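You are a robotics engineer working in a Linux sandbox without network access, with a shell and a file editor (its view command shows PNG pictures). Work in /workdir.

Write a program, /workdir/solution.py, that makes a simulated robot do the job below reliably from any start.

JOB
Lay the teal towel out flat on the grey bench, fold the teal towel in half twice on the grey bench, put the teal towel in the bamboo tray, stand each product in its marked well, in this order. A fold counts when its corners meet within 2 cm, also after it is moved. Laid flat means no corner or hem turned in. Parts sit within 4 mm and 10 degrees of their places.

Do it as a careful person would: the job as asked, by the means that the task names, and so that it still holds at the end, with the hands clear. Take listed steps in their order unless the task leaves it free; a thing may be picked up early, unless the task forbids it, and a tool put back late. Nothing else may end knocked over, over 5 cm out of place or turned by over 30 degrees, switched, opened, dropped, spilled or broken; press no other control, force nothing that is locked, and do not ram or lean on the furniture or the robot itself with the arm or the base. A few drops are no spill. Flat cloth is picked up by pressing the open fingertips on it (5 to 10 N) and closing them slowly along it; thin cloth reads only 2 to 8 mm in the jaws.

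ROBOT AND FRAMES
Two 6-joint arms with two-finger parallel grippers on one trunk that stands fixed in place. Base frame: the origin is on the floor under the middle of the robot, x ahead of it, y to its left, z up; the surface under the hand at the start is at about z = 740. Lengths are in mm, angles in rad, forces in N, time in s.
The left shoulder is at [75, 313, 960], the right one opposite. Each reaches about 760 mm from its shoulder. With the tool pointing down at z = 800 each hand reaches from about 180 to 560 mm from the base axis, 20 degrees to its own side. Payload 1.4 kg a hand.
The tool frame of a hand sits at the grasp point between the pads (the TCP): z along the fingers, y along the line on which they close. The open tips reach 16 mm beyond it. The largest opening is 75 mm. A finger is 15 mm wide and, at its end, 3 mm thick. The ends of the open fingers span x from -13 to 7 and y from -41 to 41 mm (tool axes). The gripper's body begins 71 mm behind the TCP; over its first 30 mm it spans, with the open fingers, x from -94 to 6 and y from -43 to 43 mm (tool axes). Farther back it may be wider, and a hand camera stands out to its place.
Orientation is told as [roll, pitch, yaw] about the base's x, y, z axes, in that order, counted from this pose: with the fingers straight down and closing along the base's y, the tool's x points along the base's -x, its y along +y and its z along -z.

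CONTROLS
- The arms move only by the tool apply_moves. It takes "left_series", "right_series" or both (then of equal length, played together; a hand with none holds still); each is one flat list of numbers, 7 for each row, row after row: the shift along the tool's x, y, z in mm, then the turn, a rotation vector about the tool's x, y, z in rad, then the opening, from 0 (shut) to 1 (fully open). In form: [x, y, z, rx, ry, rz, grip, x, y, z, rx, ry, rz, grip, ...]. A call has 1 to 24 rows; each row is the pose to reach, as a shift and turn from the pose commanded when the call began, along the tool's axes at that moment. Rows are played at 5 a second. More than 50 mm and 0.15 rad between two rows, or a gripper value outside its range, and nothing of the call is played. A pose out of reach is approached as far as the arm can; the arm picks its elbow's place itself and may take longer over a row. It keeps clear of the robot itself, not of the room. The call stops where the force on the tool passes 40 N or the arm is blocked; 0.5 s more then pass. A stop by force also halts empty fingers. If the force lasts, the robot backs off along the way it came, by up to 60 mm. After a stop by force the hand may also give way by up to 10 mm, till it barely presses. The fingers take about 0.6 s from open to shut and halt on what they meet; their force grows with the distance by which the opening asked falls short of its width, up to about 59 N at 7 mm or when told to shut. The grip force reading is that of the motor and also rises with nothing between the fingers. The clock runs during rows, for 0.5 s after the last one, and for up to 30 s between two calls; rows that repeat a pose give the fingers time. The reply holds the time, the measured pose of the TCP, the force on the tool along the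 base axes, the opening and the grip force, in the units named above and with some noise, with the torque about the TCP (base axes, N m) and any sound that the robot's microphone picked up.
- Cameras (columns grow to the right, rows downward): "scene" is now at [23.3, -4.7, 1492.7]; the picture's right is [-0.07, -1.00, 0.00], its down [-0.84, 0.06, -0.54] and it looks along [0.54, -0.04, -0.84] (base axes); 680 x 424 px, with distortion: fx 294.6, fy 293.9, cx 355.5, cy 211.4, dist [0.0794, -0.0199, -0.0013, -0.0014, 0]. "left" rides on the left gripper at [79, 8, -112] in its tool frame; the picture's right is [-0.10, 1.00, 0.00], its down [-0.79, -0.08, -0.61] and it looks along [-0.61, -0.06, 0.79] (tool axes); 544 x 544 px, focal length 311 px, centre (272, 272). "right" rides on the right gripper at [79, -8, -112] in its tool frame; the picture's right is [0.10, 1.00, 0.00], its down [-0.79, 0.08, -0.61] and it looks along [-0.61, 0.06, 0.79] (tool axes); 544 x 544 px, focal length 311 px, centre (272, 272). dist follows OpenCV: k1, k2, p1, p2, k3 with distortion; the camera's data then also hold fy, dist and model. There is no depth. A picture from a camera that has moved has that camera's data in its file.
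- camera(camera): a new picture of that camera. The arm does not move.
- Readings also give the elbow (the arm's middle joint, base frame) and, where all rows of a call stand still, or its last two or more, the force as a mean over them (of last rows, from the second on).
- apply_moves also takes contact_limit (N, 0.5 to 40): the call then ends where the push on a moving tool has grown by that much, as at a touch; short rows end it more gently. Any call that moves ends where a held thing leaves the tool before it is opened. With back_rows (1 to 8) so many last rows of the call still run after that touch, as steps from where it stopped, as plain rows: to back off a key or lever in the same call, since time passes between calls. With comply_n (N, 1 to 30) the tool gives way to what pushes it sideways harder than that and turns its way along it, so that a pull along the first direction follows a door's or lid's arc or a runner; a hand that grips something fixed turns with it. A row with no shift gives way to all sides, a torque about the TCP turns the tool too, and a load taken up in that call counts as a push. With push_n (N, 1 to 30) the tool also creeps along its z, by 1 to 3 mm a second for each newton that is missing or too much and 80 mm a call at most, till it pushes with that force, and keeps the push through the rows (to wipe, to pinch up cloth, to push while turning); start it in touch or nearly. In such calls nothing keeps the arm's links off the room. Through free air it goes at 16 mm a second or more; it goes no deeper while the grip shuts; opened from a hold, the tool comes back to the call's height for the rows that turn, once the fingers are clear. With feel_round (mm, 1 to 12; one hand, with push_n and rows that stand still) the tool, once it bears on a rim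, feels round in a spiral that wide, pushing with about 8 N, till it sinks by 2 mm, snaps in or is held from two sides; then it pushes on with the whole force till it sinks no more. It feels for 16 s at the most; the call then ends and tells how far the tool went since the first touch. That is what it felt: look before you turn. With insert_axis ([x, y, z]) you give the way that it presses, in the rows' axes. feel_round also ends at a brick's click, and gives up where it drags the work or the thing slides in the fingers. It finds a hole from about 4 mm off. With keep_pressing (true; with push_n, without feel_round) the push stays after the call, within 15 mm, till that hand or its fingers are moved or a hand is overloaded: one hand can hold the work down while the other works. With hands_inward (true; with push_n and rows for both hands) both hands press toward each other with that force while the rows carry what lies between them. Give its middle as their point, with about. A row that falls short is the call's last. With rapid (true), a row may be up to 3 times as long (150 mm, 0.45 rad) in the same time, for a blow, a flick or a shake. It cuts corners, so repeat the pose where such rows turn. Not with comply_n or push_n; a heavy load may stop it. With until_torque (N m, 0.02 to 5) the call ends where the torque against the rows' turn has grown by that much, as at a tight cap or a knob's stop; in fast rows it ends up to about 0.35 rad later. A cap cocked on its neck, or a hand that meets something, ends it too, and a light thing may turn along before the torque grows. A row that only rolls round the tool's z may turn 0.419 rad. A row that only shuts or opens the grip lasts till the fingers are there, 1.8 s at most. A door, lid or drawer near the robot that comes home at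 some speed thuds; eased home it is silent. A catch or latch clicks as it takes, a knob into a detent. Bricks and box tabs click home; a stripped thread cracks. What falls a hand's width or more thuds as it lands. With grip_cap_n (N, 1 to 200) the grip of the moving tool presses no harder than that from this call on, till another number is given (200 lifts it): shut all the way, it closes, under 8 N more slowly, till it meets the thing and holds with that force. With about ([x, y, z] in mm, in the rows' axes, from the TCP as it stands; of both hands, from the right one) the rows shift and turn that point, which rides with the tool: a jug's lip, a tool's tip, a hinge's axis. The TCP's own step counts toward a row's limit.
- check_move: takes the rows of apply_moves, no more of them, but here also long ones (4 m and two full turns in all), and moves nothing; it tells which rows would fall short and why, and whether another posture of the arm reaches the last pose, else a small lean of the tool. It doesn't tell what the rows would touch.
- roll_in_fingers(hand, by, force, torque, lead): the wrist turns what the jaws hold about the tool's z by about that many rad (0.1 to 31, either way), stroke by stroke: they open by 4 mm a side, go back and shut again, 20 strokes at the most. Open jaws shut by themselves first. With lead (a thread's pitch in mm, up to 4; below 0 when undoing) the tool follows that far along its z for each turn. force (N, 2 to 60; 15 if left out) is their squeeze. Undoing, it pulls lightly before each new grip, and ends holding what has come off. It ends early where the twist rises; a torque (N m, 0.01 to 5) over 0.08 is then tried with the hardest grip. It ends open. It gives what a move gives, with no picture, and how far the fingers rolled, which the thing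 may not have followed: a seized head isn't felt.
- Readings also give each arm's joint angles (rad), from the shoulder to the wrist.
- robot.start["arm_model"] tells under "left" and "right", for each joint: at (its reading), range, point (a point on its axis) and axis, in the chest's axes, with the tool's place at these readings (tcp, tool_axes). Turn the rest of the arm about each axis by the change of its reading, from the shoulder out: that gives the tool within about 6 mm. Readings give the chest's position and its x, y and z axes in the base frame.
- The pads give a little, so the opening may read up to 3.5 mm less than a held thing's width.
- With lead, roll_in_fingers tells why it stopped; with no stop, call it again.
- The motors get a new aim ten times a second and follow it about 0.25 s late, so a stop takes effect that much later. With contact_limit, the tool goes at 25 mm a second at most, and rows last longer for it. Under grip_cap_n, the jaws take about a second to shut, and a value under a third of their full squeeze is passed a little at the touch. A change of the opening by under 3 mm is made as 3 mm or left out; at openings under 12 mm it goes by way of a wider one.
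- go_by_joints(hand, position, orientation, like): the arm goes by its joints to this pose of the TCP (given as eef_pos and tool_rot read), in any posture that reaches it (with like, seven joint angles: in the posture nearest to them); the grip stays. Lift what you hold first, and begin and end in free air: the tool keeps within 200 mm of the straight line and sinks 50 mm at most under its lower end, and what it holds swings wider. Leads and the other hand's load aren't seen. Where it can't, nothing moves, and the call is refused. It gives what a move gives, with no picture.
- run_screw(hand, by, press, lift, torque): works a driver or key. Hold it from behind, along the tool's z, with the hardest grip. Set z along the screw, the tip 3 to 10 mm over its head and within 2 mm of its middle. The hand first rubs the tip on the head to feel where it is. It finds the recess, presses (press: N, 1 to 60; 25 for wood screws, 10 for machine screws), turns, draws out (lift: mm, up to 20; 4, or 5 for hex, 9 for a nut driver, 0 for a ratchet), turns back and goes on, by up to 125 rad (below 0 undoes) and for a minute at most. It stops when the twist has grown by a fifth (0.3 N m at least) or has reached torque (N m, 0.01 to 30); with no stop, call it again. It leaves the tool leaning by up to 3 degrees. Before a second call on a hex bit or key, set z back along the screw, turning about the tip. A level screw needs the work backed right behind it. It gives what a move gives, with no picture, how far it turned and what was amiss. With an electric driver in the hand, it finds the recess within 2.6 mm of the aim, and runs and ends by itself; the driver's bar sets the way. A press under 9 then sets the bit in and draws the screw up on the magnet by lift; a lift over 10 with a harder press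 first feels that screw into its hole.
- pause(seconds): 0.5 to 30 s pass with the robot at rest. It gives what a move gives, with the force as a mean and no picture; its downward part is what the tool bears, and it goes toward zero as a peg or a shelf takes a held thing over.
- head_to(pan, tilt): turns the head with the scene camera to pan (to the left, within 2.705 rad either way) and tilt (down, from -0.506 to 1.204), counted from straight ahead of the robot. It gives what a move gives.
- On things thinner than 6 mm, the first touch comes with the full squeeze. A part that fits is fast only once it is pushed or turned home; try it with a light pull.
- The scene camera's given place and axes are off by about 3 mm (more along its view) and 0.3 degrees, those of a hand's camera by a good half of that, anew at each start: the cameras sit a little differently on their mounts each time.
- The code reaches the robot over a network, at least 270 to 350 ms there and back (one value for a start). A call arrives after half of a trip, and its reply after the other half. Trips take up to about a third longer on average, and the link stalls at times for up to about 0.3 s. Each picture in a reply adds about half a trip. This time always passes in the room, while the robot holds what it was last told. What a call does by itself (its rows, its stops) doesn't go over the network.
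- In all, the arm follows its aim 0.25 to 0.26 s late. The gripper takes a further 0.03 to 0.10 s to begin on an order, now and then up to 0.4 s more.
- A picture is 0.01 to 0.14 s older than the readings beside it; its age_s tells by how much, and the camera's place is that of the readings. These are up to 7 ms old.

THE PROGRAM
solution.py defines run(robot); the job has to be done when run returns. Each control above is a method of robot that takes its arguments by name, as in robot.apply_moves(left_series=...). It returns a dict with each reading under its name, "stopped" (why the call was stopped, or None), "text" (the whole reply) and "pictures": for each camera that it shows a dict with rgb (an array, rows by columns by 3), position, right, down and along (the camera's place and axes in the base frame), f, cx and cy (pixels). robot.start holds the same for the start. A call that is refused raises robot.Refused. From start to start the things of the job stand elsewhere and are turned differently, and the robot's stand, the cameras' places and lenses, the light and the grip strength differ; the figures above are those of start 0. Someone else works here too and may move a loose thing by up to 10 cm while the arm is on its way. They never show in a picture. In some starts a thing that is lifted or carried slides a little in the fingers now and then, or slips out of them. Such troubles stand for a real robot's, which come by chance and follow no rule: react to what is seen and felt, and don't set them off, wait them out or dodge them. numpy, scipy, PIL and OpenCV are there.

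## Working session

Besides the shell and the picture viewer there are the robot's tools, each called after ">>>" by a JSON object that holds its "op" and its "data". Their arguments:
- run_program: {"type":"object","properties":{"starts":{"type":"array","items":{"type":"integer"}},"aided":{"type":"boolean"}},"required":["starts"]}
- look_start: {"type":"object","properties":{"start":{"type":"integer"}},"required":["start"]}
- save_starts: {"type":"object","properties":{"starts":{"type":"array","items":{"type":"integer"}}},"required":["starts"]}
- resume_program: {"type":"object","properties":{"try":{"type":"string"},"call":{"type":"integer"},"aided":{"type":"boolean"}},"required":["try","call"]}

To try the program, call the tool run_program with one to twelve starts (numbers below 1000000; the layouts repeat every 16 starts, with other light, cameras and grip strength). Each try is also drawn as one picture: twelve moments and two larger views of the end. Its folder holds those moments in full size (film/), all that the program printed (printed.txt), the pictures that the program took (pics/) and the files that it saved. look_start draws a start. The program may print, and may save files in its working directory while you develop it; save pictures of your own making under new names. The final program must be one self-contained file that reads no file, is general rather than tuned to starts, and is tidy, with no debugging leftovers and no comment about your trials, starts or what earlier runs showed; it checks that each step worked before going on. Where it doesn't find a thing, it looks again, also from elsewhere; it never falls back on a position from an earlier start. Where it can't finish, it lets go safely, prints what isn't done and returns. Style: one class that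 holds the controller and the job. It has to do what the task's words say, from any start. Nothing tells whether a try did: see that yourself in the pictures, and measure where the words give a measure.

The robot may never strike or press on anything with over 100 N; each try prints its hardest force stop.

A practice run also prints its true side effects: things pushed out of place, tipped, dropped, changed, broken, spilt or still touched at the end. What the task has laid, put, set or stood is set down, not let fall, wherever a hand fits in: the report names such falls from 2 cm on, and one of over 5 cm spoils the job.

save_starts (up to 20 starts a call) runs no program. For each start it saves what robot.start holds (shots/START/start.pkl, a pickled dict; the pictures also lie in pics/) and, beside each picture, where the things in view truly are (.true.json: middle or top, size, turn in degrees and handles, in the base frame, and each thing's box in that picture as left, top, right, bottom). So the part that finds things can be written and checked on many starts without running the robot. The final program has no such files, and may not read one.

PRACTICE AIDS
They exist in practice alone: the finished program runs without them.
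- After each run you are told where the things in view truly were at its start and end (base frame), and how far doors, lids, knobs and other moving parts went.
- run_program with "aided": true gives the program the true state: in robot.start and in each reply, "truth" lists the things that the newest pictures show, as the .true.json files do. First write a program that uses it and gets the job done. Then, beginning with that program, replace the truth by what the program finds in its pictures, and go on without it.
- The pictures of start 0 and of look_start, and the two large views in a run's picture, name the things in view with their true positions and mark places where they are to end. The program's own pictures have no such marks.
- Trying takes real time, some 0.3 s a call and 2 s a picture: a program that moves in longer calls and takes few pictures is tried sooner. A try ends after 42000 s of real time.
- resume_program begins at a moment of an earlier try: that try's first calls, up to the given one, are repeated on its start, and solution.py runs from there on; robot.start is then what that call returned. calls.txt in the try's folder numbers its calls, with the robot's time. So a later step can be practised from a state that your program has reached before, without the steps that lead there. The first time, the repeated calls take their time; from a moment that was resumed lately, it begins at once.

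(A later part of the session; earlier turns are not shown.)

```bash
cd /workdir && cat src/c_see.py src/d_wares.py
```

```text
    # -------------------------------------------------------------- pictures

    def look(self, camera):
        """A new picture, white-balanced on the bench, with the camera's true place."""
        picture = self.robot.camera(camera=camera)["pictures"][camera]
        view = {
            "camera": camera,
            "given": (np.array(picture["position"], float),
                      np.array([picture[axis] for axis in ("right", "down", "along")], float).T),
            "focal": np.array([picture["f"], picture.get("fy", picture["f"])]),
            "centre": np.array([picture["cx"], picture["cy"]]) - 0.5,
            "dist": picture.get("dist", [0] * 5),
            "slack": np.zeros(6),
        }
        rgb = np.asarray(picture["rgb"], "f4")
        clear = np.ones(rgb.shape[:2], "u1")
        if camera in HANDS:
            view["read"] = self.read_pose(camera)
        self.aim_camera(view)
        for hand in HANDS:
            for part in self.arm_parts(hand, hand == camera):
                if hand == camera or ((part - view["eye"]) @ view["axes"][:, 2]).min() > 20:
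                    cv2.fillConvexPoly(clear, cv2.convexHull(project(view, part).astype("i4")), 0)
        view["clear"] = clear.astype("f4")
        pixels = project(view, ground(200, 900, -500, 500, BENCH, 8))
        colours = sample(rgb, pixels)[sample(view["clear"], pixels) > 0.99]
        if len(colours) < 20:
            colours = rgb.reshape(-1, 3)
        darkest = colours.min(1)
        view["rgb"] = rgb / np.median(colours[darkest >= 0.8 * np.percentile(darkest, 95)], 0).clip(20)
        return view

    def overlook(self):
        """A picture of the whole bench with the hands out of the way."""
        self.park()
        return self.look("scene")

    def arm_parts(self, hand, own_view):
        """Points whose convex hulls cover the arm; for its own camera only the gripper."""
        p, R = self.pose(hand)
        half = self.gap(hand) / 2
        parts = [[(x, y, z) for x in (12, -96) for y in (-46, 46) for z in (-66, -130)]]
        for side in (-1, 1):
            parts.append([(x, side * (half + y), 17) for x in (6, -8) for y in (-2, 4)]
                         + [(x, side * (half + y), z) for x in (12, -82) for y in (-2, 27) for z in (-48, -72)])
        parts = [np.array(part) @ R.T + p for part in parts]
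        if not own_view:
            joints = [*arm_joints(hand, p, R)[0][1:5], R @ [-44, 0, -110] + p]
            links = [(*pair, 48) for pair in zip(joints, joints[1:])] + [(joints[3], R @ [92, 0, -115] + p, 24)]
            ball = unit(np.indices((3, 3, 3)).reshape(3, -1).T - 1.0)
            parts += [np.r_[a + radius * ball, b + radius * ball] for a, b, radius in links]
        return parts

    def aim_camera(self, view):
        """Set the view's eye and axes from its given place and the calibration, and for a hand its true pose."""
        eye, axes = view["given"]
        camera = view["camera"]
        mount = self.mounts[camera]
        if camera in HANDS:
            p, R = view["read"]
            true_p, true_R = self.true_pose(camera, p, R)
            eye, axes = true_p + true_R @ R.T @ (eye - p), true_R @ R.T @ axes
        view["eye"] = eye + axes @ mount[:3] + view["slack"][:3]
        view["axes"] = turn(view["slack"][3:]) @ axes @ turn(mount[3:])
        if camera in HANDS:
            twist = turn(view["slack"][3:])
            view["tool"] = eye + view["slack"][:3] + twist @ (true_p - eye), twist @ true_R

    # -------------------------------------------------------------- fitting edge models to pictures

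    def trace(self, view, spots, across, span, contrast=None):
        """Search span pixels to each side of these spots for an edge with the given contrast, or with any. Gives
        the edges' pixels, where one was found, and where the spot is in plain view."""
        step = max(0.5, span / 20)
        offsets = np.arange(-span - 3 * step, span + 3.1 * step, step)
        pixels = spots[:, None] + offsets[:, None] * across[:, None]
        if ("light", step) not in view:
            view["light", step] = cv2.GaussianBlur(view["rgb"] ** 2, (0, 0), 1.4 * step)
        light = sample(view["light", step], pixels)
        clear = sample(view["clear"], pixels) > 0.99
        rise = (light[:, 4:] - light[:, :-4]) * (clear[:, 4:] & clear[:, :-4])[..., None]
        if contrast is None:
            weight = 0.7 / (light[:, 5:-1] + light[:, 1:-5] + 0.03)
            steps = [np.linalg.norm(weight * part, axis=2) for part in (rise[:, :-2], rise[:, 1:-1], rise[:, 2:])]
        else:
            steps = [(contrast[:, None] * part).sum(2) for part in (rise[:, :-2], rise[:, 1:-1], rise[:, 2:])]
        before, peak, after = steps
        offsets, rows = offsets[3:-3], np.arange(len(spots))
        strong = (peak >= before) & (peak > after) & (peak > 0.05) & (before > 0) & (after > 0)
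        best = (strong * np.minimum(peak, 0.3) * (1 - 0.5 * (offsets / span) ** 2)).argmax(1)
        before, peak, after = before[rows, best], peak[rows, best], after[rows, best]
        shift = offsets[best] + step / 2 * (before - after) / np.minimum(before - 2 * peak + after, -1e-6)
        visible = clear[:, len(offsets) // 2 + 3]
        return spots + shift[:, None] * across, strong[rows, best] & visible, visible

    def match_edges(self, view, name, span):
        """Search for a thing's expected edges; gives points, pixels and directions, and how many are in view."""
        candidates, normals, contrast, coarse = EDGES[name]
        if view["camera"] == "scene":
            span = min(span, 4)
        pose = self.things[name]
        candidates, normals = placed(pose, candidates), placed((0, 0, pose[2]), normals)
        spots = project(view, candidates)
        along = project(view, candidates[:, 0] + 0.1 * np.cross(UP, normals)) - spots[:, 0]
        across = unit(along[:, ::-1] * [1, -1])
        across *= np.sign(((project(view, candidates[:, 0] + 0.1 * normals) - spots[:, 0]) * across).sum(1))[:, None]
        outermost = np.arange(len(spots)), (spots * across[:, None]).sum(2).argmax(1)
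        pixels, found, visible = self.trace(view, spots[outermost], across, span, contrast)
        visible &= coarse | (span <= 8)
        if name == "bench" and view["camera"] == "scene":
            visible &= normals[:, 0] > -0.5  # the robot's own deck hides the near edge
        found &= visible
        return candidates[outermost][found], pixels[found], across[found], visible.sum()

    def fit(self, views, names, spans, calibrate=(), still=False, slack=1.0):
        """Fit the named things' edges to the views, by moving the things (unless they are still), each view's
        camera within its slack, and the cameras to calibrate. Gives each view's share of edges that match."""
        hands = [hand for hand in HANDS if hand in calibrate]
        blocks = {name: (self.things[name], np.array([30, 30, 10]) * (1e-5 if still else 1)) for name in names}
        for i, view in enumerate(views):
            blocks[i] = view["slack"], slack * np.repeat([1, 0.003], 3)
        for camera in calibrate:
            blocks["mount", camera] = self.mounts[camera], np.repeat([1.2, 0.002] if camera in HANDS else [2, 0.003], 3)
        for hand in hands:
            blocks["joints", hand] = self.errors[hand], [0.02, 0.05, 0.06, 0.07, 0.04, 0.04] + [0.015] * 4
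        ends = np.cumsum([len(values) for values, _ in blocks.values()])
        columns = {key: slice(end - len(blocks[key][0]), end) for key, end in zip(blocks, ends)}
        prior = np.diag(1 / np.concatenate([sigma for _, sigma in blocks.values()]) ** 2)
        for hand in hands:  # the joints' errors mostly cancel out at the fingertips
            p = np.array([400, 300 * SIDE[hand], 780])
            pivots, axes, shares, _ = arm_joints(hand, p, facing())
            shift = np.cross(axes, p - pivots).T @ shares / 5
            prior[columns["joints", hand], columns["joints", hand]] += shift.T @ shift
        counts = np.zeros((len(views), len(names), 2))
        for span in spans:
            matches = {(i, name): self.match_edges(view, name, span) for i, view in enumerate(views) for name in names}
            for _ in range(3):
                system = prior.copy()
                slope = prior @ np.concatenate([values * (key not in names) for key, (values, _) in blocks.items()])
                steps = {name: self.things[name].copy() for name in names}
                for (i, name), (points, pixels, across, visible) in matches.items():
                    error, rows = self.edge_errors(views[i], i, name, points, pixels, across, calibrate)
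                    jacobian = np.zeros((len(error), len(prior)))
                    for key, part in rows.items():
                        jacobian[:, columns[key]] = part
                    weight = (1 + (error / (0.3 * span)) ** 2) ** -2 / (0.6 * span) ** 2
                    system += jacobian.T @ (jacobian * weight[:, None])
                    slope += jacobian.T @ (weight * error)
                    counts[i, names.index(name)] = (abs(error) < 1).sum(), visible
                change = np.linalg.solve(system, -slope)
                for key, (values, _) in blocks.items():
                    values += change[columns[key]]
                for view in views:
                    self.aim_camera(view)
                for (i, name), (points, *rest) in matches.items():
                    own = placed((0, 0, -steps[name][2]), points - at_height(steps[name], 0))
                    matches[i, name] = placed(self.things[name], own), *rest
        return counts[..., 0].sum(1) / np.maximum(counts[..., 1].sum(1), 40)

    def lock_on(self, view, names):
        """A first guess at an arm's errors: of several tries, the one whose edges fit its picture best."""
        hand, best = view["camera"], (-1, None)
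        for pitch in np.radians([0, -3, 3]):
            for side in np.radians([0, -2.5, 2.5]):
                self.errors[hand][:] = np.r_[-0.45 * side, 0.7 * pitch, -0.9 * pitch, 1.2 * pitch, side, np.zeros(5)]
                self.mounts[hand][:] = view["slack"][:] = 0
                self.aim_camera(view)
                share = self.fit([view], names, (24, 14, 8, 5, 3), [hand], still=True)[0]
                if share > best[0]:
                    best = share, self.errors[hand].copy()
        self.errors[hand][:] = best[1]
        self.mounts[hand][:] = view["slack"][:] = 0
        self.aim_camera(view)
        return best[0]

    def edge_errors(self, view, index, name, points, pixels, across, calibrate):
        """How far the points lie from their edges, in pixels, and how that changes with each block of unknowns."""
        error, *nudged = (((project(view, points + d) - pixels) * across).sum(1)
                          for d in np.vstack([np.zeros(3), 0.01 * np.eye(3)]))
        push = (np.array(nudged) - error).T / 0.01
        twist = np.cross(points - view["eye"], push)
        spin = np.radians(np.cross(points - at_height(self.things[name], 0), push)[:, 2])
        rows = {name: np.c_[push[:, :2], spin], index: -np.c_[push, twist]}
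        camera = view["camera"]
        if camera in calibrate:
            rows["mount", camera] = -np.c_[push @ view["axes"], twist @ view["axes"]]
            if camera in HANDS:
                pivots, axes, shares, _ = arm_joints(camera, *view["read"])
                rows["joints", camera] = -(np.cross(points[:, None] - pivots, push[:, None]) * axes).sum(2) @ shares
        return error, rows

    # -------------------------------------------------------------- finding the furniture

    def find_bench(self, view):
        """The bench's pose, from its far edge and its two side edges."""
        grid = ground(450, 1400, -1000, 1000, BENCH, 4)
        grey = sample(view["rgb"], project(view, grid)).min(2) > 0.5
        grey = cv2.morphologyEx(grey.astype("u1"), cv2.MORPH_OPEN, np.ones((9, 9)))
        outline = max(cv2.findContours(grey, cv2.RETR_EXTERNAL, cv2.CHAIN_APPROX_NONE)[0], key=cv2.contourArea)[:, 0]
        outline = grid[outline[:, 1], outline[:, 0]]
        best = (0, None)
        for yaw in np.arange(-20, 20.5, 0.5):
            x, y, _ = placed((0, 0, -yaw), outline).T
            xs, ys = np.arange(400, 800, 4), np.arange(-300, 300, 4)
            far = (abs(x - 425 - xs[:, None]) < 8).sum(1)
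            sides = (abs(abs(y - ys[:, None]) - 595) < 8).sum(1)
            if far.max() + sides.max() > best[0]:
                centre = placed((0, 0, yaw), [xs[far.argmax()], ys[sides.argmax()], 0])
                best = far.max() + sides.max(), np.array([centre[0], centre[1], yaw])
        return best[1]

    def find_wooden(self, view, name):
        """The pose of the tray or the caddy that fits a level view of the bench best, and how well it fits."""
        scale = 0.4

        def detail(rgb):
            log = np.log(rgb.astype("f4") + 0.06)
            layers = np.dstack([log.mean(2), 1.5 * (log[..., 0] - log[..., 1]), 1.5 * (log[..., 2] - log[..., 1])])
            wide = 12 if name == "caddy" else 30
            return cv2.GaussianBlur(layers, (0, 0), 2 * scale) - cv2.GaussianBlur(layers, (0, 0), wide * scale)

        grid = ground(100, 1000, -750, 650, CADDY_TOP, 1 / scale)
        level = detail(sample(view["rgb"], project(view, grid), 0.8))
        size = 270 if name == "caddy" else 370
        patch = ground(-size / 2, size / 2, -size / 2, size / 2, 0, 1 / scale)
        best = (0, None)
        for yaw in range(0, 360 if name == "caddy" else 90, 5):
            x, y, _ = np.moveaxis(placed((0, 0, -yaw), patch), -1, 0)
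            model = np.full(patch.shape, 0.9)
            model[(abs(x) < 100) & (abs(y) < 65) if name == "caddy" else np.maximum(abs(x), abs(y)) < 120] = WOOD
            for well_x, well_y, radius, colour in WELLS.values() if name == "caddy" else ():
                model[np.hypot(x - well_x, y - well_y) < radius] = WOOD / 2
                model[(abs(x - well_x) < 25.5) & (abs(y - label_row(well_y)) < 6)] = colour
            _, score, _, (column, row) = cv2.minMaxLoc(cv2.matchTemplate(level, detail(model), cv2.TM_CCORR_NORMED))
            if score > best[0]:
                best = score, np.array([*(grid[row, column, :2] + size / 2), yaw], float)
        return best[1], best[0]

    # -------------------------------------------------------------- calibrating

    def viewpoint(self, hand, target, distance, yaw=0, tilt=20, roll=0):
        """A pose from which the hand's camera sees the target clear of the fingers; yaw counts from the arm."""
        R = facing(bearing(target - arm_base(hand)) + yaw, tilt, roll)
        return target - R @ (distance * np.array([-0.22, 0, 0.975]) + [79, 8 * SIDE[hand], -112]), R

    def survey(self):
        """Find the bench, the tray and the caddy in the scene camera's picture."""
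        view = self.overlook()
        self.things.setdefault("bench", self.find_bench(view))
        for name in ("tray", "caddy"):
            self.things[name], score = self.find_wooden(view, name)
            if score < 0.3:
                raise Unfinished(f"the {name} isn't to be seen")
        self.fit([view], FURNITURE, (4, 4, 2))
        return view

    def calibrate(self):
        """Measure both arms' errors and the cameras' mounts from a few pictures of the furniture."""
        views = [self.survey()]
        targets = {"left": at_height(self.things["caddy"], 760), "right": at_height(self.things["tray"], 760)}
        angles = {"left": [(340, 0, 35, 0), (280, -60, 20, 30), (280, 60, 20, -30)],
                  "right": [(330, 0, 10, 0), (300, 80, 10, -20), (320, -40, 20, 20)]}
        for i in range(3):
            self.travel({hand: self.viewpoint(hand, targets[hand], *angles[hand][i]) for hand in HANDS})
            for hand in HANDS:
                views.append(self.look(hand))
                if i == 0:
                    self.lock_on(views[-1], FURNITURE)
        return self.fit(views, FURNITURE, (14, 8, 5, 3, 2, 2), HANDS + ("scene",))


    # -------------------------------------------------------------- seeing the products
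    # A product's pose is six numbers: its middle, and its axis from foot to cap.

    def likeness(self, view, name, blur):
        """A map of the view's edges (by their doubled angle) and of how much it has the colour of a product's cap."""
        if blur not in view:
            smooth = cv2.GaussianBlur(np.log(view["rgb"] + 0.1).astype("f4"), (0, 0), 0.8)
            smooth += smooth - smooth.mean(2, keepdims=True)  # steps in colour count double
            gx, gy = (cv2.Sobel(smooth, -1, i, 1 - i) / 8 for i in (1, 0))
            tensor = np.dstack([(gx * gx - gy * gy).sum(2), (2 * gx * gy).sum(2)])
            tensor /= (np.linalg.norm(tensor, axis=2, keepdims=True) + 0.02 ** 2) ** 0.8
            view[blur] = cv2.GaussianBlur(tensor * cv2.erode(view["clear"], None)[..., None], (0, 0), blur)
        off = np.linalg.norm(chroma(view["rgb"]) - chroma(SHAPES[name][3]), axis=2)
        colour = view["clear"] * (view["rgb"].max(2) > 0.3) / (1 + (off / 0.2) ** 4)
        return np.dstack([view[blur], cv2.GaussianBlur(colour, (0, 0), blur)]).astype("f4")

    def product_scores(self, view, likeness, name, poses):
        """How well a view bears out each of these poses of a product."""
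        points, directions, faces, inside = product_model(name)
        middles, axes = poses[:, :3], unit(poses[:, 3:])
        towards = unit(view["eye"] - middles)
        across = unit(np.cross(towards, axes))
        frames = np.stack([across, np.cross(axes, across), axes], 1)
        pixels, ahead, within = (project(view, middles[:, None] + own @ frames)
                                 for own in (points, points + 0.5 * directions, inside))
        dx, dy = np.moveaxis(ahead - pixels, -1, 0)
        length = np.hypot(dx, dy) + 1e-6
        edges = sample(likeness, pixels)
        strength = (edges[..., 0] * (dy * dy - dx * dx) - edges[..., 1] * 2 * dx * dy) / length ** 2
        weights = length * (faces * (towards * axes).sum(1, keepdims=True) >= 0)
        return (strength * weights).sum(1) / weights.sum(1) * (0.1 + sample(likeness, within)[..., 2].mean(1))

    def fit_product(self, views, name, poses, freedom, spreads):
        """From these first guesses, the product's pose that fits the views best, and its score in each view. The
        rows of freedom are the ways in which the pose may change; spreads are the sizes of the changes to try."""
        chance = np.random.default_rng(0)
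        for spread in spreads:
            maps = [self.likeness(view, name, max(0.5, spread * (0.3 if view["camera"] == "scene" else 0.9)))
                    for view in views]
            for _ in range(3):
                scores = np.array([np.concatenate([self.product_scores(view, likeness, name, part) for part in
                                                   np.array_split(poses, 1 + len(poses) // 20000)])
                                   for view, likeness in zip(views, maps)])
                order = np.argsort(-scores.sum(0))
                best, score = poses[order[0]], scores[:, order[0]]
                cells = np.round(poses[order[:3000], :3] / (2 * spread))
                poses = poses[order[np.sort(np.unique(cells, axis=0, return_index=True)[1])[:int(6 + 10 * spread)]]]
                changes = chance.normal(0, spread, (len(poses) * 60, len(freedom))) @ freedom
                poses = np.r_[poses, np.tile(poses, (60, 1)) + changes * chance.uniform(0.2, 1, (len(changes), 1))]
        return np.r_[best[:3], unit(best[3:])], score

    def find_product(self, views, name):
        """Search the bench for a product that stands or lies; gives its pose and its score in each view."""
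        radius, height = SHAPES[name][:2]
        spots = ground(240, 800, -200, 600, 0, 5).reshape(-1, 3)
        guesses = []
        for middle, axes in ((BENCH + 6 + height / 2, [UP]), (BENCH + 3 + radius, map(heading, range(0, 360, 20)))):
            for axis in axes:
                guesses.append(np.c_[spots + middle * UP, np.tile(axis, (len(spots), 1))])
        guesses = np.concatenate(guesses)
        caps = guesses[:, :3] + (height / 2 - 4) * guesses[:, 3:]
        cues = np.array([sample(self.likeness(view, name, 4), project(view, caps.reshape(19, -1, 3))).reshape(-1, 3)
                         for view in views])
        cue = (cues[..., 2] * np.linalg.norm(cues[..., :2], axis=2) ** 0.5).sum(0)
        return self.fit_product(views, name, guesses[np.argsort(-cue)[:20000]], np.diag([1] * 3 + [0.04] * 3),
                                (4, 2.5, 1.2))

    def refine_product(self, views, name, guess, freedom, spans):
        """Fit a product's outline to the views; the rows of freedom are the likely changes of the guessed pose.
        Gives the pose and the share of the outline that matches."""
        amounts = np.zeros(len(freedom))
        for span in spans:
            pose, system, slope, counts = guess + amounts @ freedom, np.eye(len(freedom)), amounts.copy(), np.zeros(2)
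            for view in views:
                points, normals = product_outline(name, pose, view["eye"])
                spots = project(view, points)
                push = np.stack([project(view, points + 0.01 * d) - spots for d in np.eye(3)], 1) / 0.01
                across = unit((normals[..., None] * push).sum(1))
                pixels, found, visible = self.trace(view, spots, across, span)
                error, push = ((spots - pixels) * across).sum(1), (push * across[:, None]).sum(2)
                jacobian = np.c_[push, push * ((points - pose[:3]) @ pose[3:])[:, None]] @ freedom.T
                view["dbg"] = spots, pixels, found, visible
                weight = found * (1 + (error / (0.5 * span)) ** 2) ** -2 / (0.6 * span) ** 2
                system += jacobian.T @ (jacobian * weight[:, None])
                slope += jacobian.T @ (weight * error)
                counts += (found & (abs(error) < 0.8)).sum(), visible.sum()
            amounts -= np.linalg.solve(system, slope)
        pose = guess + amounts @ freedom
        return np.r_[pose[:3], unit(pose[3:])], counts[0] / (counts[1] + 40)

    def see_product(self, view, name, guess, freedom, reach):
        """The best outline fit from first guesses up to reach mm beside this one, as the camera sees it."""
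        across = unit(np.cross(view["eye"] - guess[:3], guess[3:]))
        along = unit(np.cross(view["eye"] - guess[:3], across))
        guesses = [np.r_[guess[:3] + a * across + b * along, guess[3:]]
                   for a in np.arange(-reach[0], reach[0] + 1, 6) for b in np.arange(-reach[1], reach[1] + 1, 4)]
        pose, _ = max((self.refine_product([view], name, start, freedom, (8, 6, 4, 3, 2)) for start in guesses),
                      key=lambda fit: fit[1] - np.linalg.norm(fit[0] - guess) / 200)
        return self.refine_product([view], name, np.r_[pose[:3], guess[3:]], freedom, (3, 2, 2, 2))

    def see_caddy(self, view):
        """Fit the caddy to a close view, in which the products hide a part of it. Tells whether it was found."""
        rim = np.array([heading(angle) for angle in range(0, 360, 30)])
        for name, pose in self.products.items():
            radius, height = SHAPES[name][:2]
            points = np.r_[(radius + 2) * rim - height / 2 * UP, (radius + 2) * rim + (height / 2 + 2) * UP]
            points = pose[:3] + points @ swing(UP, pose[3:]).T
            if ((points - view["eye"]) @ view["axes"][:, 2]).min() > 10:
                cv2.fillConvexPoly(view["clear"], cv2.convexHull(project(view, points).astype("i4")), 0)
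        start = self.things["caddy"]
        for shift in sorted(product(range(-12, 13, 6), repeat=2), key=np.linalg.norm):
            self.things["caddy"], view["slack"] = start + [*shift, 0], np.zeros(6)
            self.aim_camera(view)
            view["share"] = self.fit([view], ["caddy"], (8, 8, 5, 3, 2), slack=3)[0]
            if view["share"] > 0.6:
                return True
        self.things["caddy"] = start
        return False
```

```bash
cd /workdir && cat src/f_wares.py src/g_place.py dev/x14.py dev/dbg.py dev/build.py
```

```text
    # -------------------------------------------------------------- planning for the products

    def seat(self, name):
        """The pose of a product that stands in its well."""
        return np.r_[placed(self.things["caddy"], (*WELLS[name][:2], WELL_FLOOR + SHAPES[name][1] / 2)), UP]

    def seated(self, name):
        off = self.products[name] - self.seat(name)
        return np.hypot(*off[:2]) < 7 and off[2] < 8 and np.linalg.norm(off[3:]) < 0.15

    def grasp(self, name, pose, spin, tilt):
        """The hand's pose on a product, tilted against the product's axis and spun about it."""
        radius, height = SHAPES[name][:2]
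        lean = np.degrees(np.arccos(pose[5]))
        towards = bearing(pose[3:] if lean else pose[:3] - arm_base("left"))
        R = leaning(facing(towards + spin, tilt), towards, -lean)
        p = pose[:3] + (max(32, height - 30) - height / 2) * pose[3:]
        floor = pose[2] - height / 2 * abs(pose[5]) - radius * np.hypot(*pose[3:5])
        lowest = p[2] + (hand_balls(2 * radius + 18)[:12, :3] @ R[2]).min()
        return p + max(0, floor + 4 - lowest) * UP, R

    def clearances(self, name, pose, tilts, others):
        """For each tilt and spin of the hand on a product: how clear it is of each of the other (name, pose) and,
        last, of the furniture and the arm's own limits. Beyond 15 mm the plainer grasp is the better one."""
        table = np.full((len(tilts), len(SPINS), len(others) + 1), -99.0)
        balls = hand_balls(2 * SHAPES[name][0] + 18)
        caddy = self.things["caddy"]
        for (i, tilt), (k, spin) in product(enumerate(tilts), enumerate(SPINS)):
            p, R = self.grasp(name, pose, spin, tilt)
            if arm_joints("left", p, R)[3] < -8 or abs(R[2, 1]) > np.hypot(*pose[3:5]) * pose[5] + 0.05:
                continue
            points = balls[:, :3] @ R.T + p
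            outside = abs(placed((0, 0, -caddy[2]), points - at_height(caddy, BENCH))) - (100, 65, CADDY_TOP - BENCH)
            distances = []
            for other, other_pose in others:
                along = (points - other_pose[:3]) @ other_pose[3:]
                across = np.linalg.norm(points - other_pose[:3] - along[:, None] * other_pose[3:], axis=1)
                distances.append(np.hypot((abs(along) - SHAPES[other][1] / 2).clip(0),
                                          (across - SHAPES[other][0]).clip(0)) + 99 * (other == name))
            distances.append(np.minimum(np.linalg.norm(outside.clip(0), axis=1), points[:, 2] - BENCH - 8)
                             + 15 * (np.arange(len(balls)) < 24))  # the fingers' ends have to get close
            clear = (np.array(distances) - balls[:, 3]).min(1)
            table[i, k] = np.minimum(clear, min(15, 1.5 * self.room("left", p, R))) - (1 - R[0, 0] ** 2) - abs(tilt) / 30
        return table

    def plan(self, names):
        """The next of these products to take, in the order that keeps the hand clearest to the end: that clearance,
        the product, and the grasp's spin and tilt."""
        others = [(name, pose) for name in SHAPES for pose in (self.products[name], self.seat(name))]
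        tables = {name: [self.clearances(name, pose, TILTS, others) for pose in (self.products[name], self.seat(name))]
                  for name in names}

        @cache
        def best(waiting):
            there = [*((name in names and name not in waiting) == bool(i % 2) for i, (name, _) in enumerate(others)), True]
            options = []
            for name in waiting:
                pick, place = (table[..., there].min(2) for table in tables[name])
                clear = np.minimum(pick.max(1), place.max(1))
                rest = best(waiting - {name})[0] if len(waiting) > 1 else 0
                options.append((np.exp(-clear.max() / 4) + rest, clear.max(), name,
                                SPINS[pick[clear.argmax()].argmax()], TILTS[clear.argmax()]))
            return min(options)

        return best(frozenset(names))[1:]

    def destination(self, name, tilt):
        """The pose in which a product held at this tilt is put down, the hand's orientation there, and whether that
        is in its well. If the hand can't get there, it is a free spot from which the product can be taken anew."""
        def clear(pose, tilts):
            return self.clearances(name, pose, tilts, list(self.products.items())).min(2)

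        radius, height = SHAPES[name][:2]
        pose = self.seat(name)
        direct = clear(pose, [tilt]).max() > TIGHT - 3
        if not direct:
            spot = max(((x, self.lane + y) for x in (380, 450) for y in (70, 10)), key=lambda spot: min(
                120, *(np.linalg.norm(other[:2] - spot) for other in self.products.values())))
            onward = clear(pose, TILTS).max(1)
            poses = [np.r_[spot, BENCH + radius, heading(angle)] for angle in range(0, 360, 30)]
            pose = max([np.r_[spot, BENCH + height / 2, UP]] + poses, key=lambda pose: min(
                clear(pose, [tilt]).max(), np.minimum(clear(pose, TILTS).max(1), onward).max()))
        return pose, self.grasp(name, pose, SPINS[clear(pose, [tilt]).argmax()], tilt)[1], direct

    # -------------------------------------------------------------- handling the products

    def view_from(self, target, *angles):
        self.travel({"left": self.viewpoint("left", target, *angles)}, opening=OPEN)
        return self.look("left")

    def survey_products(self):
        """Find the caddy and the products, each product in two pictures of the left hand's camera if possible."""
        views = [self.survey()]
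        if not self.products:
            goods = np.median([self.find_product(views, name)[0][:3] for name in SHAPES], 0)
            views += [self.view_from(goods, *angles) for angles in NEAR_VIEWS]
            views += [self.view_from(at_height(self.things["caddy"], CADDY_TOP), *angles) for angles in FAR_VIEWS]
            self.robot.p('RECAL', self.fit(views, FURNITURE, (14, 8, 5, 3, 2, 2), ["left"]).round(2).tolist())
        for name in SHAPES:
            pose, scores = self.find_product(views, name)
            for i in range(3):
                if (scores[1:] > 0.12).sum() >= 2:
                    break
                far = np.linalg.norm((pose[:3] - arm_base("left"))[:2]) > 480
                views.append(self.view_from(pose[:3], *(FAR_VIEWS if far else NEAR_VIEWS)[(len(views) - 1) % 3]))
                pose, scores = self.find_product(views, name)
            self.products[name] = np.r_[pose[:3], UP] if pose[5] > 0.99 else pose
            self.robot.found(name, pose, scores)

    def lower(self, point, goal, tolerance):
        """Lower a point that rides with the left hand to a goal. Each step adds what the joints' friction has held
        back, but none goes up, as that would turn the friction round. Tells whether nothing was in the way."""
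        for _ in range(7):
            p, R = self.pose("left")
            error = goal - p - R @ point
            if np.linalg.norm(self.aim("left")[0] - p) > 18:
                return False
            if np.hypot(*error[:2]) < tolerance and error[2] > -1.5:
                break
            if not self.shift(["left"], np.minimum(error, (99, 99, 0)), step=10):
                return False
        return True

    def sight(self, name, reach):
        """Correct the pose of the product that is about to be taken. Tells whether it was found there."""
        guess = self.products[name]
        freedom = np.diag([5] * 3 + [0.005 if guess[5] == 1 else 0.1] * 3)
        pose, score = self.see_product(self.look("left"), name, guess, freedom, (reach, reach))
        self.robot.p('SIGHT', name, pose - guess, round(score, 2))
        self.products[name] = np.r_[pose[:3], UP] if pose[5] > 0.99 else pose
        return score > 0.3

    def pick(self, name, spin, tilt):
        """Take a product and lift it. Gives its pose in the tool's frame, or None."""
        radius, height = SHAPES[name][:2]
        p, R = self.grasp(name, self.products[name], spin, tilt)
        above = self.products[name][2] + max(radius, height / 2 * self.products[name][5]) - p[2] + 25
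        if not self.travel({"left": (p + above * UP, R)}, opening=2 * radius + 18):
            return None
        if not self.sight(name, 12) or self.seated(name):
            return None
        p, R = self.grasp(name, self.products[name], spin, tilt)
        self.move({"left": [(p + (above - 4) * UP, R)]}, rest=0)
        for check in (True, False):
            if not self.lower(np.zeros(3), p, 1.5) or check and not self.sight(name, 0):
                return None
            p = self.grasp(name, self.products[name], spin, tilt)[0]
        self.play({"left": [(*self.aim("left"), 0)] * 4}, grip_cap_n=GRIP)
        held = in_tool(self.pose("left"), self.products[name]) * [1, 0, 1, 1, 0, 1]
        if abs(self.gap("left") - 2 * radius + 1.5) > 3.5:
            self.set_opening(["left"], 2 * radius + 18)
            return None
        self.shift(["left"], 60 * UP, step=12)
        return held if self.holds("left") else None

    def see_held(self, view, name, held):
        """How a product lies in the fingers now, in the tool's frame; it may have slid or swung in them."""
        p, R = view["tool"]
        guess = in_base((p, R), held)
        pivot = np.r_[np.cross(R[:, 1], guess[:3] - p), np.cross(R[:, 1], guess[3:])]
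        best = (None, -1)
        for angle in (0, 0.15, -0.15, 0.3, -0.3):
            freedom = np.r_[np.c_[R.T * [[4], [1.5], [4]], np.zeros((3, 3))], [pivot * (0.06 if angle else 0.015)],
                            [np.r_[0, 0, 0, R[:, 1] / 100]]]
            pose, score = self.see_product(view, name, in_base((p, turn(angle * R[:, 1]) @ R), held), freedom, (0, 12))
            best = max(best, (pose, score - 0.06 * bool(angle)), key=lambda fit: fit[1])
        self.products[name] = best[0]
        self.robot.p('HELD', in_tool((p, R), best[0]) - held, round(best[1], 2))
        return in_tool((p, R), best[0])

    def approach(self, name, held, aside):
        """Bring the held product to just above its well, by the camera. Gives its pose in the tool's frame and the
        point that its foot is aimed at, or None for that if something has changed and it has to begin again."""
        for above in (20, 3):
            view = self.look("left")
            before, held = held, self.see_held(view, name, held)
            if not self.see_caddy(view):
                self.survey()
                return held, None
            if np.linalg.norm(held[3:] - before[3:]) > 0.06:
                return held, None
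            if above == 3 and np.linalg.norm(held - before) < 3:
                held = (held + before) / 2
            foot = held[:3] - SHAPES[name][1] / 2 * held[3:]
            (p, R), (seen_p, seen_R) = self.pose("left"), view["tool"]
            well = at_height(self.seat(name), CADDY_TOP)
            self.robot.note(name, seen_p + seen_R @ foot - well, seen_R @ held[3:], held, view["share"], view["slack"])
            well += p + R @ foot - seen_p - seen_R @ foot + placed((0, 0, bearing(-R[:, 0])), (*aside, 0))
            if not self.lower(foot, well + above * UP, 0.4 if above == 3 else 2):
                return held, None
        return held, well

    def place(self, name, held):
        """Stand the held product in its well, or else put it down elsewhere. Tells whether it is in the well."""
        radius, height = SHAPES[name][:2]
        inside = False
        for aside in ((0, 0), (0, 0), (1.8, 0), (-1.8, 0), (0, 1.5), (0, -1.5), (3.5, 0), (-3.5, 0), (0, 0)):
            pose, R, direct = self.destination(name, np.degrees(np.arctan2(-held[3], -held[5])))
            self.travel({"left": (pose[:3] - R @ held[:3] + 58 * UP, R)}, step=30)
            if not self.holds("left"):
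                return False
            if not direct:
                held = self.see_held(self.look("left"), name, held)
                self.lower(held[:3], pose[:3] + 3 * UP, 3)
                self.shift(["left"], -8 * UP, step=3)
                break
            held, well = self.approach(name, held, aside)
            if well is not None:
                self.robot.note(name)
                self.shift(["left"], -20 * UP, step=3)
                depth = well[2] - in_base(self.pose("left"), held)[2] + height / 2
                self.robot.p('DEPTH', depth)
                inside = depth > 7 and self.holds("left")
                if inside:
                    break
        self.set_opening(["left"], 2 * radius + 18)
        self.shift(["left"], 70 * UP, step=15)
        self.products[name] = pose
        return inside

    def stand_products(self):
        """Stand every product in its well."""
        tries = dict.fromkeys(SHAPES, 0)
        while True:
            self.survey_products()
            if all(map(self.seated, SHAPES)):
                return
            waiting = [name for name in SHAPES if not self.seated(name) and tries[name] < 6]
            if not waiting:
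                raise Unfinished("not in its well: " + ", ".join(name for name in SHAPES if not self.seated(name)))
            while waiting:
                clear, name, spin, tilt = self.plan(waiting)
                if clear < TIGHT:
                    table = self.clearances(name, self.products[name], ANY_TILTS, list(self.products.items())).min(2)
                    tilt, spin = ANY_TILTS[table.max(1).argmax()], SPINS[table.max(0).argmax()]
                self.robot.p('PLAN', name, clear, spin, tilt)
                tries[name] += 1
                waiting.remove(name)
                held = self.pick(name, spin, tilt)
                ok = held is not None and self.place(name, held)
                self.robot.done(name, tilt, ok)
                if not ok:
                    self.rise(["left"], 70)
                    break
SHOW_TOWEL=False
def tru(s,name):
    t=next(t for k,t in s.truth.items() if 'small '+name in k); c=s.truth['facial caddy']
    return np.array(t['centre'])-placed([*c['centre'][:2],c['yaw']],(*WELLS[name][:2],CADDY_TOP+SHAPES[name][1]/2)),t['tilt']
def hooks(j,s):
    def note(name,off=None,axis=None,held=None,share=None,slack=None):
        t,tilt=tru(s,name)
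        if off is None: s.p('PLUNGE',t,tilt); s.__dict__['tries']=s.__dict__.get('tries',0)+1; return
        mid=off+SHAPES[name][1]/2*(axis-UP)
        s.p('NOTE',name,'foot',off,'true',t,'ERR',mid-t,'tilt',round(np.degrees(np.arccos(min(1,axis[2]))),1),tilt,'held',held[:3],round(share,2),slack[:3],np.degrees(slack[3:]),j.things['caddy'])
    def found(name,pose,scores):
        t=next(t for k,t in s.truth.items() if 'small '+name in k)
        s.p('FOUND',name,pose[:3]-t['centre'],round(np.degrees(np.arccos(pose[5]))),t['tilt'],scores.round(2).tolist())
    def done(name,tilt,ok):
        t,a=tru(s,name); good=abs(t[2]+14)<2 and a<5
        print(name[:2],s.__dict__.pop('tries',0),*([] if ok and good else [ok,t.round(),a]),end='|'); s.mark('done '+name)
    s.__dict__.update(note=note,found=found,done=done)
def main(j,s):
    hooks(j,s)
    if not STATE:
        s.p('cal',j.calibrate().round(2).tolist(),j.things); j.lane=j.find_lane(j.overlook()); s.mark('cal')
    j.stand_products(); j.park()

import pickle, time, traceback
np.set_printoptions(suppress=True,linewidth=220,precision=1)
class Spy:
    def __init__(s,robot): s.r=robot; s.start=robot.start; s.Refused=robot.Refused; s.log=[]; s.n=0; s.truth={}; s.job=None; s.out=open('out.txt','w'); s.states={}; s.t0=time.time()
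    def p(s,*a): print(*a,file=s.out,flush=True)
    def __getattr__(s,name):
        def f(**k):
            import sys
            fr=sys._getframe(1); where=[]
            while fr and len(where)<7: where.append(fr.f_code.co_name); fr=fr.f_back
            where=[w for w in where if w not in('play','move','f','run','main','<module>','<dictcomp>','<listcomp>')][:3]
            r=getattr(s.r,name)(**k); s.n+=1; j=s.job
            s.log.append((name,k,r,j and pickle.dumps((j.errors,j.mounts,j.things,j.products)),where,s.n))
            for t in r.get('truth',[]): s.truth[t['name']]=t
            if name=='camera':
                t={t['name']:t for t in r.get('truth',[])}.get('teal towel')
                s.p(s.n,'cam',k['camera'],'/'.join(where),*([np.array(t['own_corners']).astype(int).tolist(),t['top_z'],t['lies_open']] if t and SHOW_TOWEL else []))
            if name=='apply_moves' and j:
                old=j.reading; j.reading=r
                x=[l for l in r['text'].split('\n') if l and not l.startswith(('left_','right_','clock','chest','head','left joints','right joints','stops so far'))]
                for h in HANDS:
                    if h+'_series' in k:
                        p,R=j.pose(h); q,Q=j.aim(h)
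                        s.p(s.n,r['clock'],'/'.join(where),h[0],'tips',j.tips(h),'err',p-q,np.degrees(rotvec(R@Q.T)),'F',r[h+'_contact_force'],'gap',r[h+'_finger_gap'])
                if x: s.p('     >>',x)
                j.reading=old
            return r
        return f
    def mark(s,tag):
        j=s.job; s.states[tag]=(s.n,pickle.dumps({k:v for k,v in j.__dict__.items() if k!='robot'})); s.p('==== MARK',tag,s.n,j.reading.get('clock'),round(time.time()-s.t0))
    def save(s):
        pickle.dump((s.start,s.log),open('log.pkl','wb')); pickle.dump(s.states,open('states.pkl','wb'))
SHOW_TOWEL=True
def run(robot):
    spy=Spy(robot); global STATE; STATE=None
    if STATES and robot.start.get('clock',1)>0:
        def far(st):
            r=pickle.loads(st[1])['reading']
            if 'left_eef_pos' in robot.start: return sum(np.abs(np.array(r[k])-robot.start[k]).sum() for k in('left_eef_pos','right_eef_pos','clock'))
            return np.abs(np.array(next(iter(robot.start['pictures'].values()))['position'])-pickle.loads(st[1]).get('_eye',0)).sum()
        STATE=min(STATES,key=far); spy.p('RESUME',STATE[2],far(STATE),list(robot.start)[:8])
    if STATE:
        j=Job.__new__(Job); j.__dict__.update(pickle.loads(STATE[1])); j.robot=spy; spy.n=STATE[0]
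    else: j=Job(spy)
    spy.job=j
    try: main(j,spy)
    except Exception as e: print('EXC',repr(e)[:150]); spy.p(traceback.format_exc())
    spy.save()
"build.py EXPERIMENT [RUNPREFIX MARK] -> solution.py"
import sys,glob,pickle
src=''.join(open(f).read() for f in sorted(glob.glob('/workdir/src/*.py')))
if len(sys.argv)>1:
    S=[]
    for pre,mark in zip(sys.argv[2::2],sys.argv[3::2]):
        for d in sorted(glob.glob(f'/workdir/runs/{pre}*')):
            try: st=pickle.load(open(d+'/states.pkl','rb')).get(mark)
            except Exception: continue
            if st:
                calls={int(l.split()[0]):l for l in open(d+'/calls.txt') if l[0].isdigit()}; n=st[0]
                while 'camera' in calls.get(n,''): n-=1
                S.append((n,st[1],d.split('/')[-1])); print(d.split('/')[-1],n,end='; ')
    src+=f'\nSTATES={S!r}\n'+open('/workdir/dev/dbg.py').read()+open(f'/workdir/dev/{sys.argv[1]}.py').read()
compile(src,'s','exec'); open('/workdir/solution.py','w').write(src)
```

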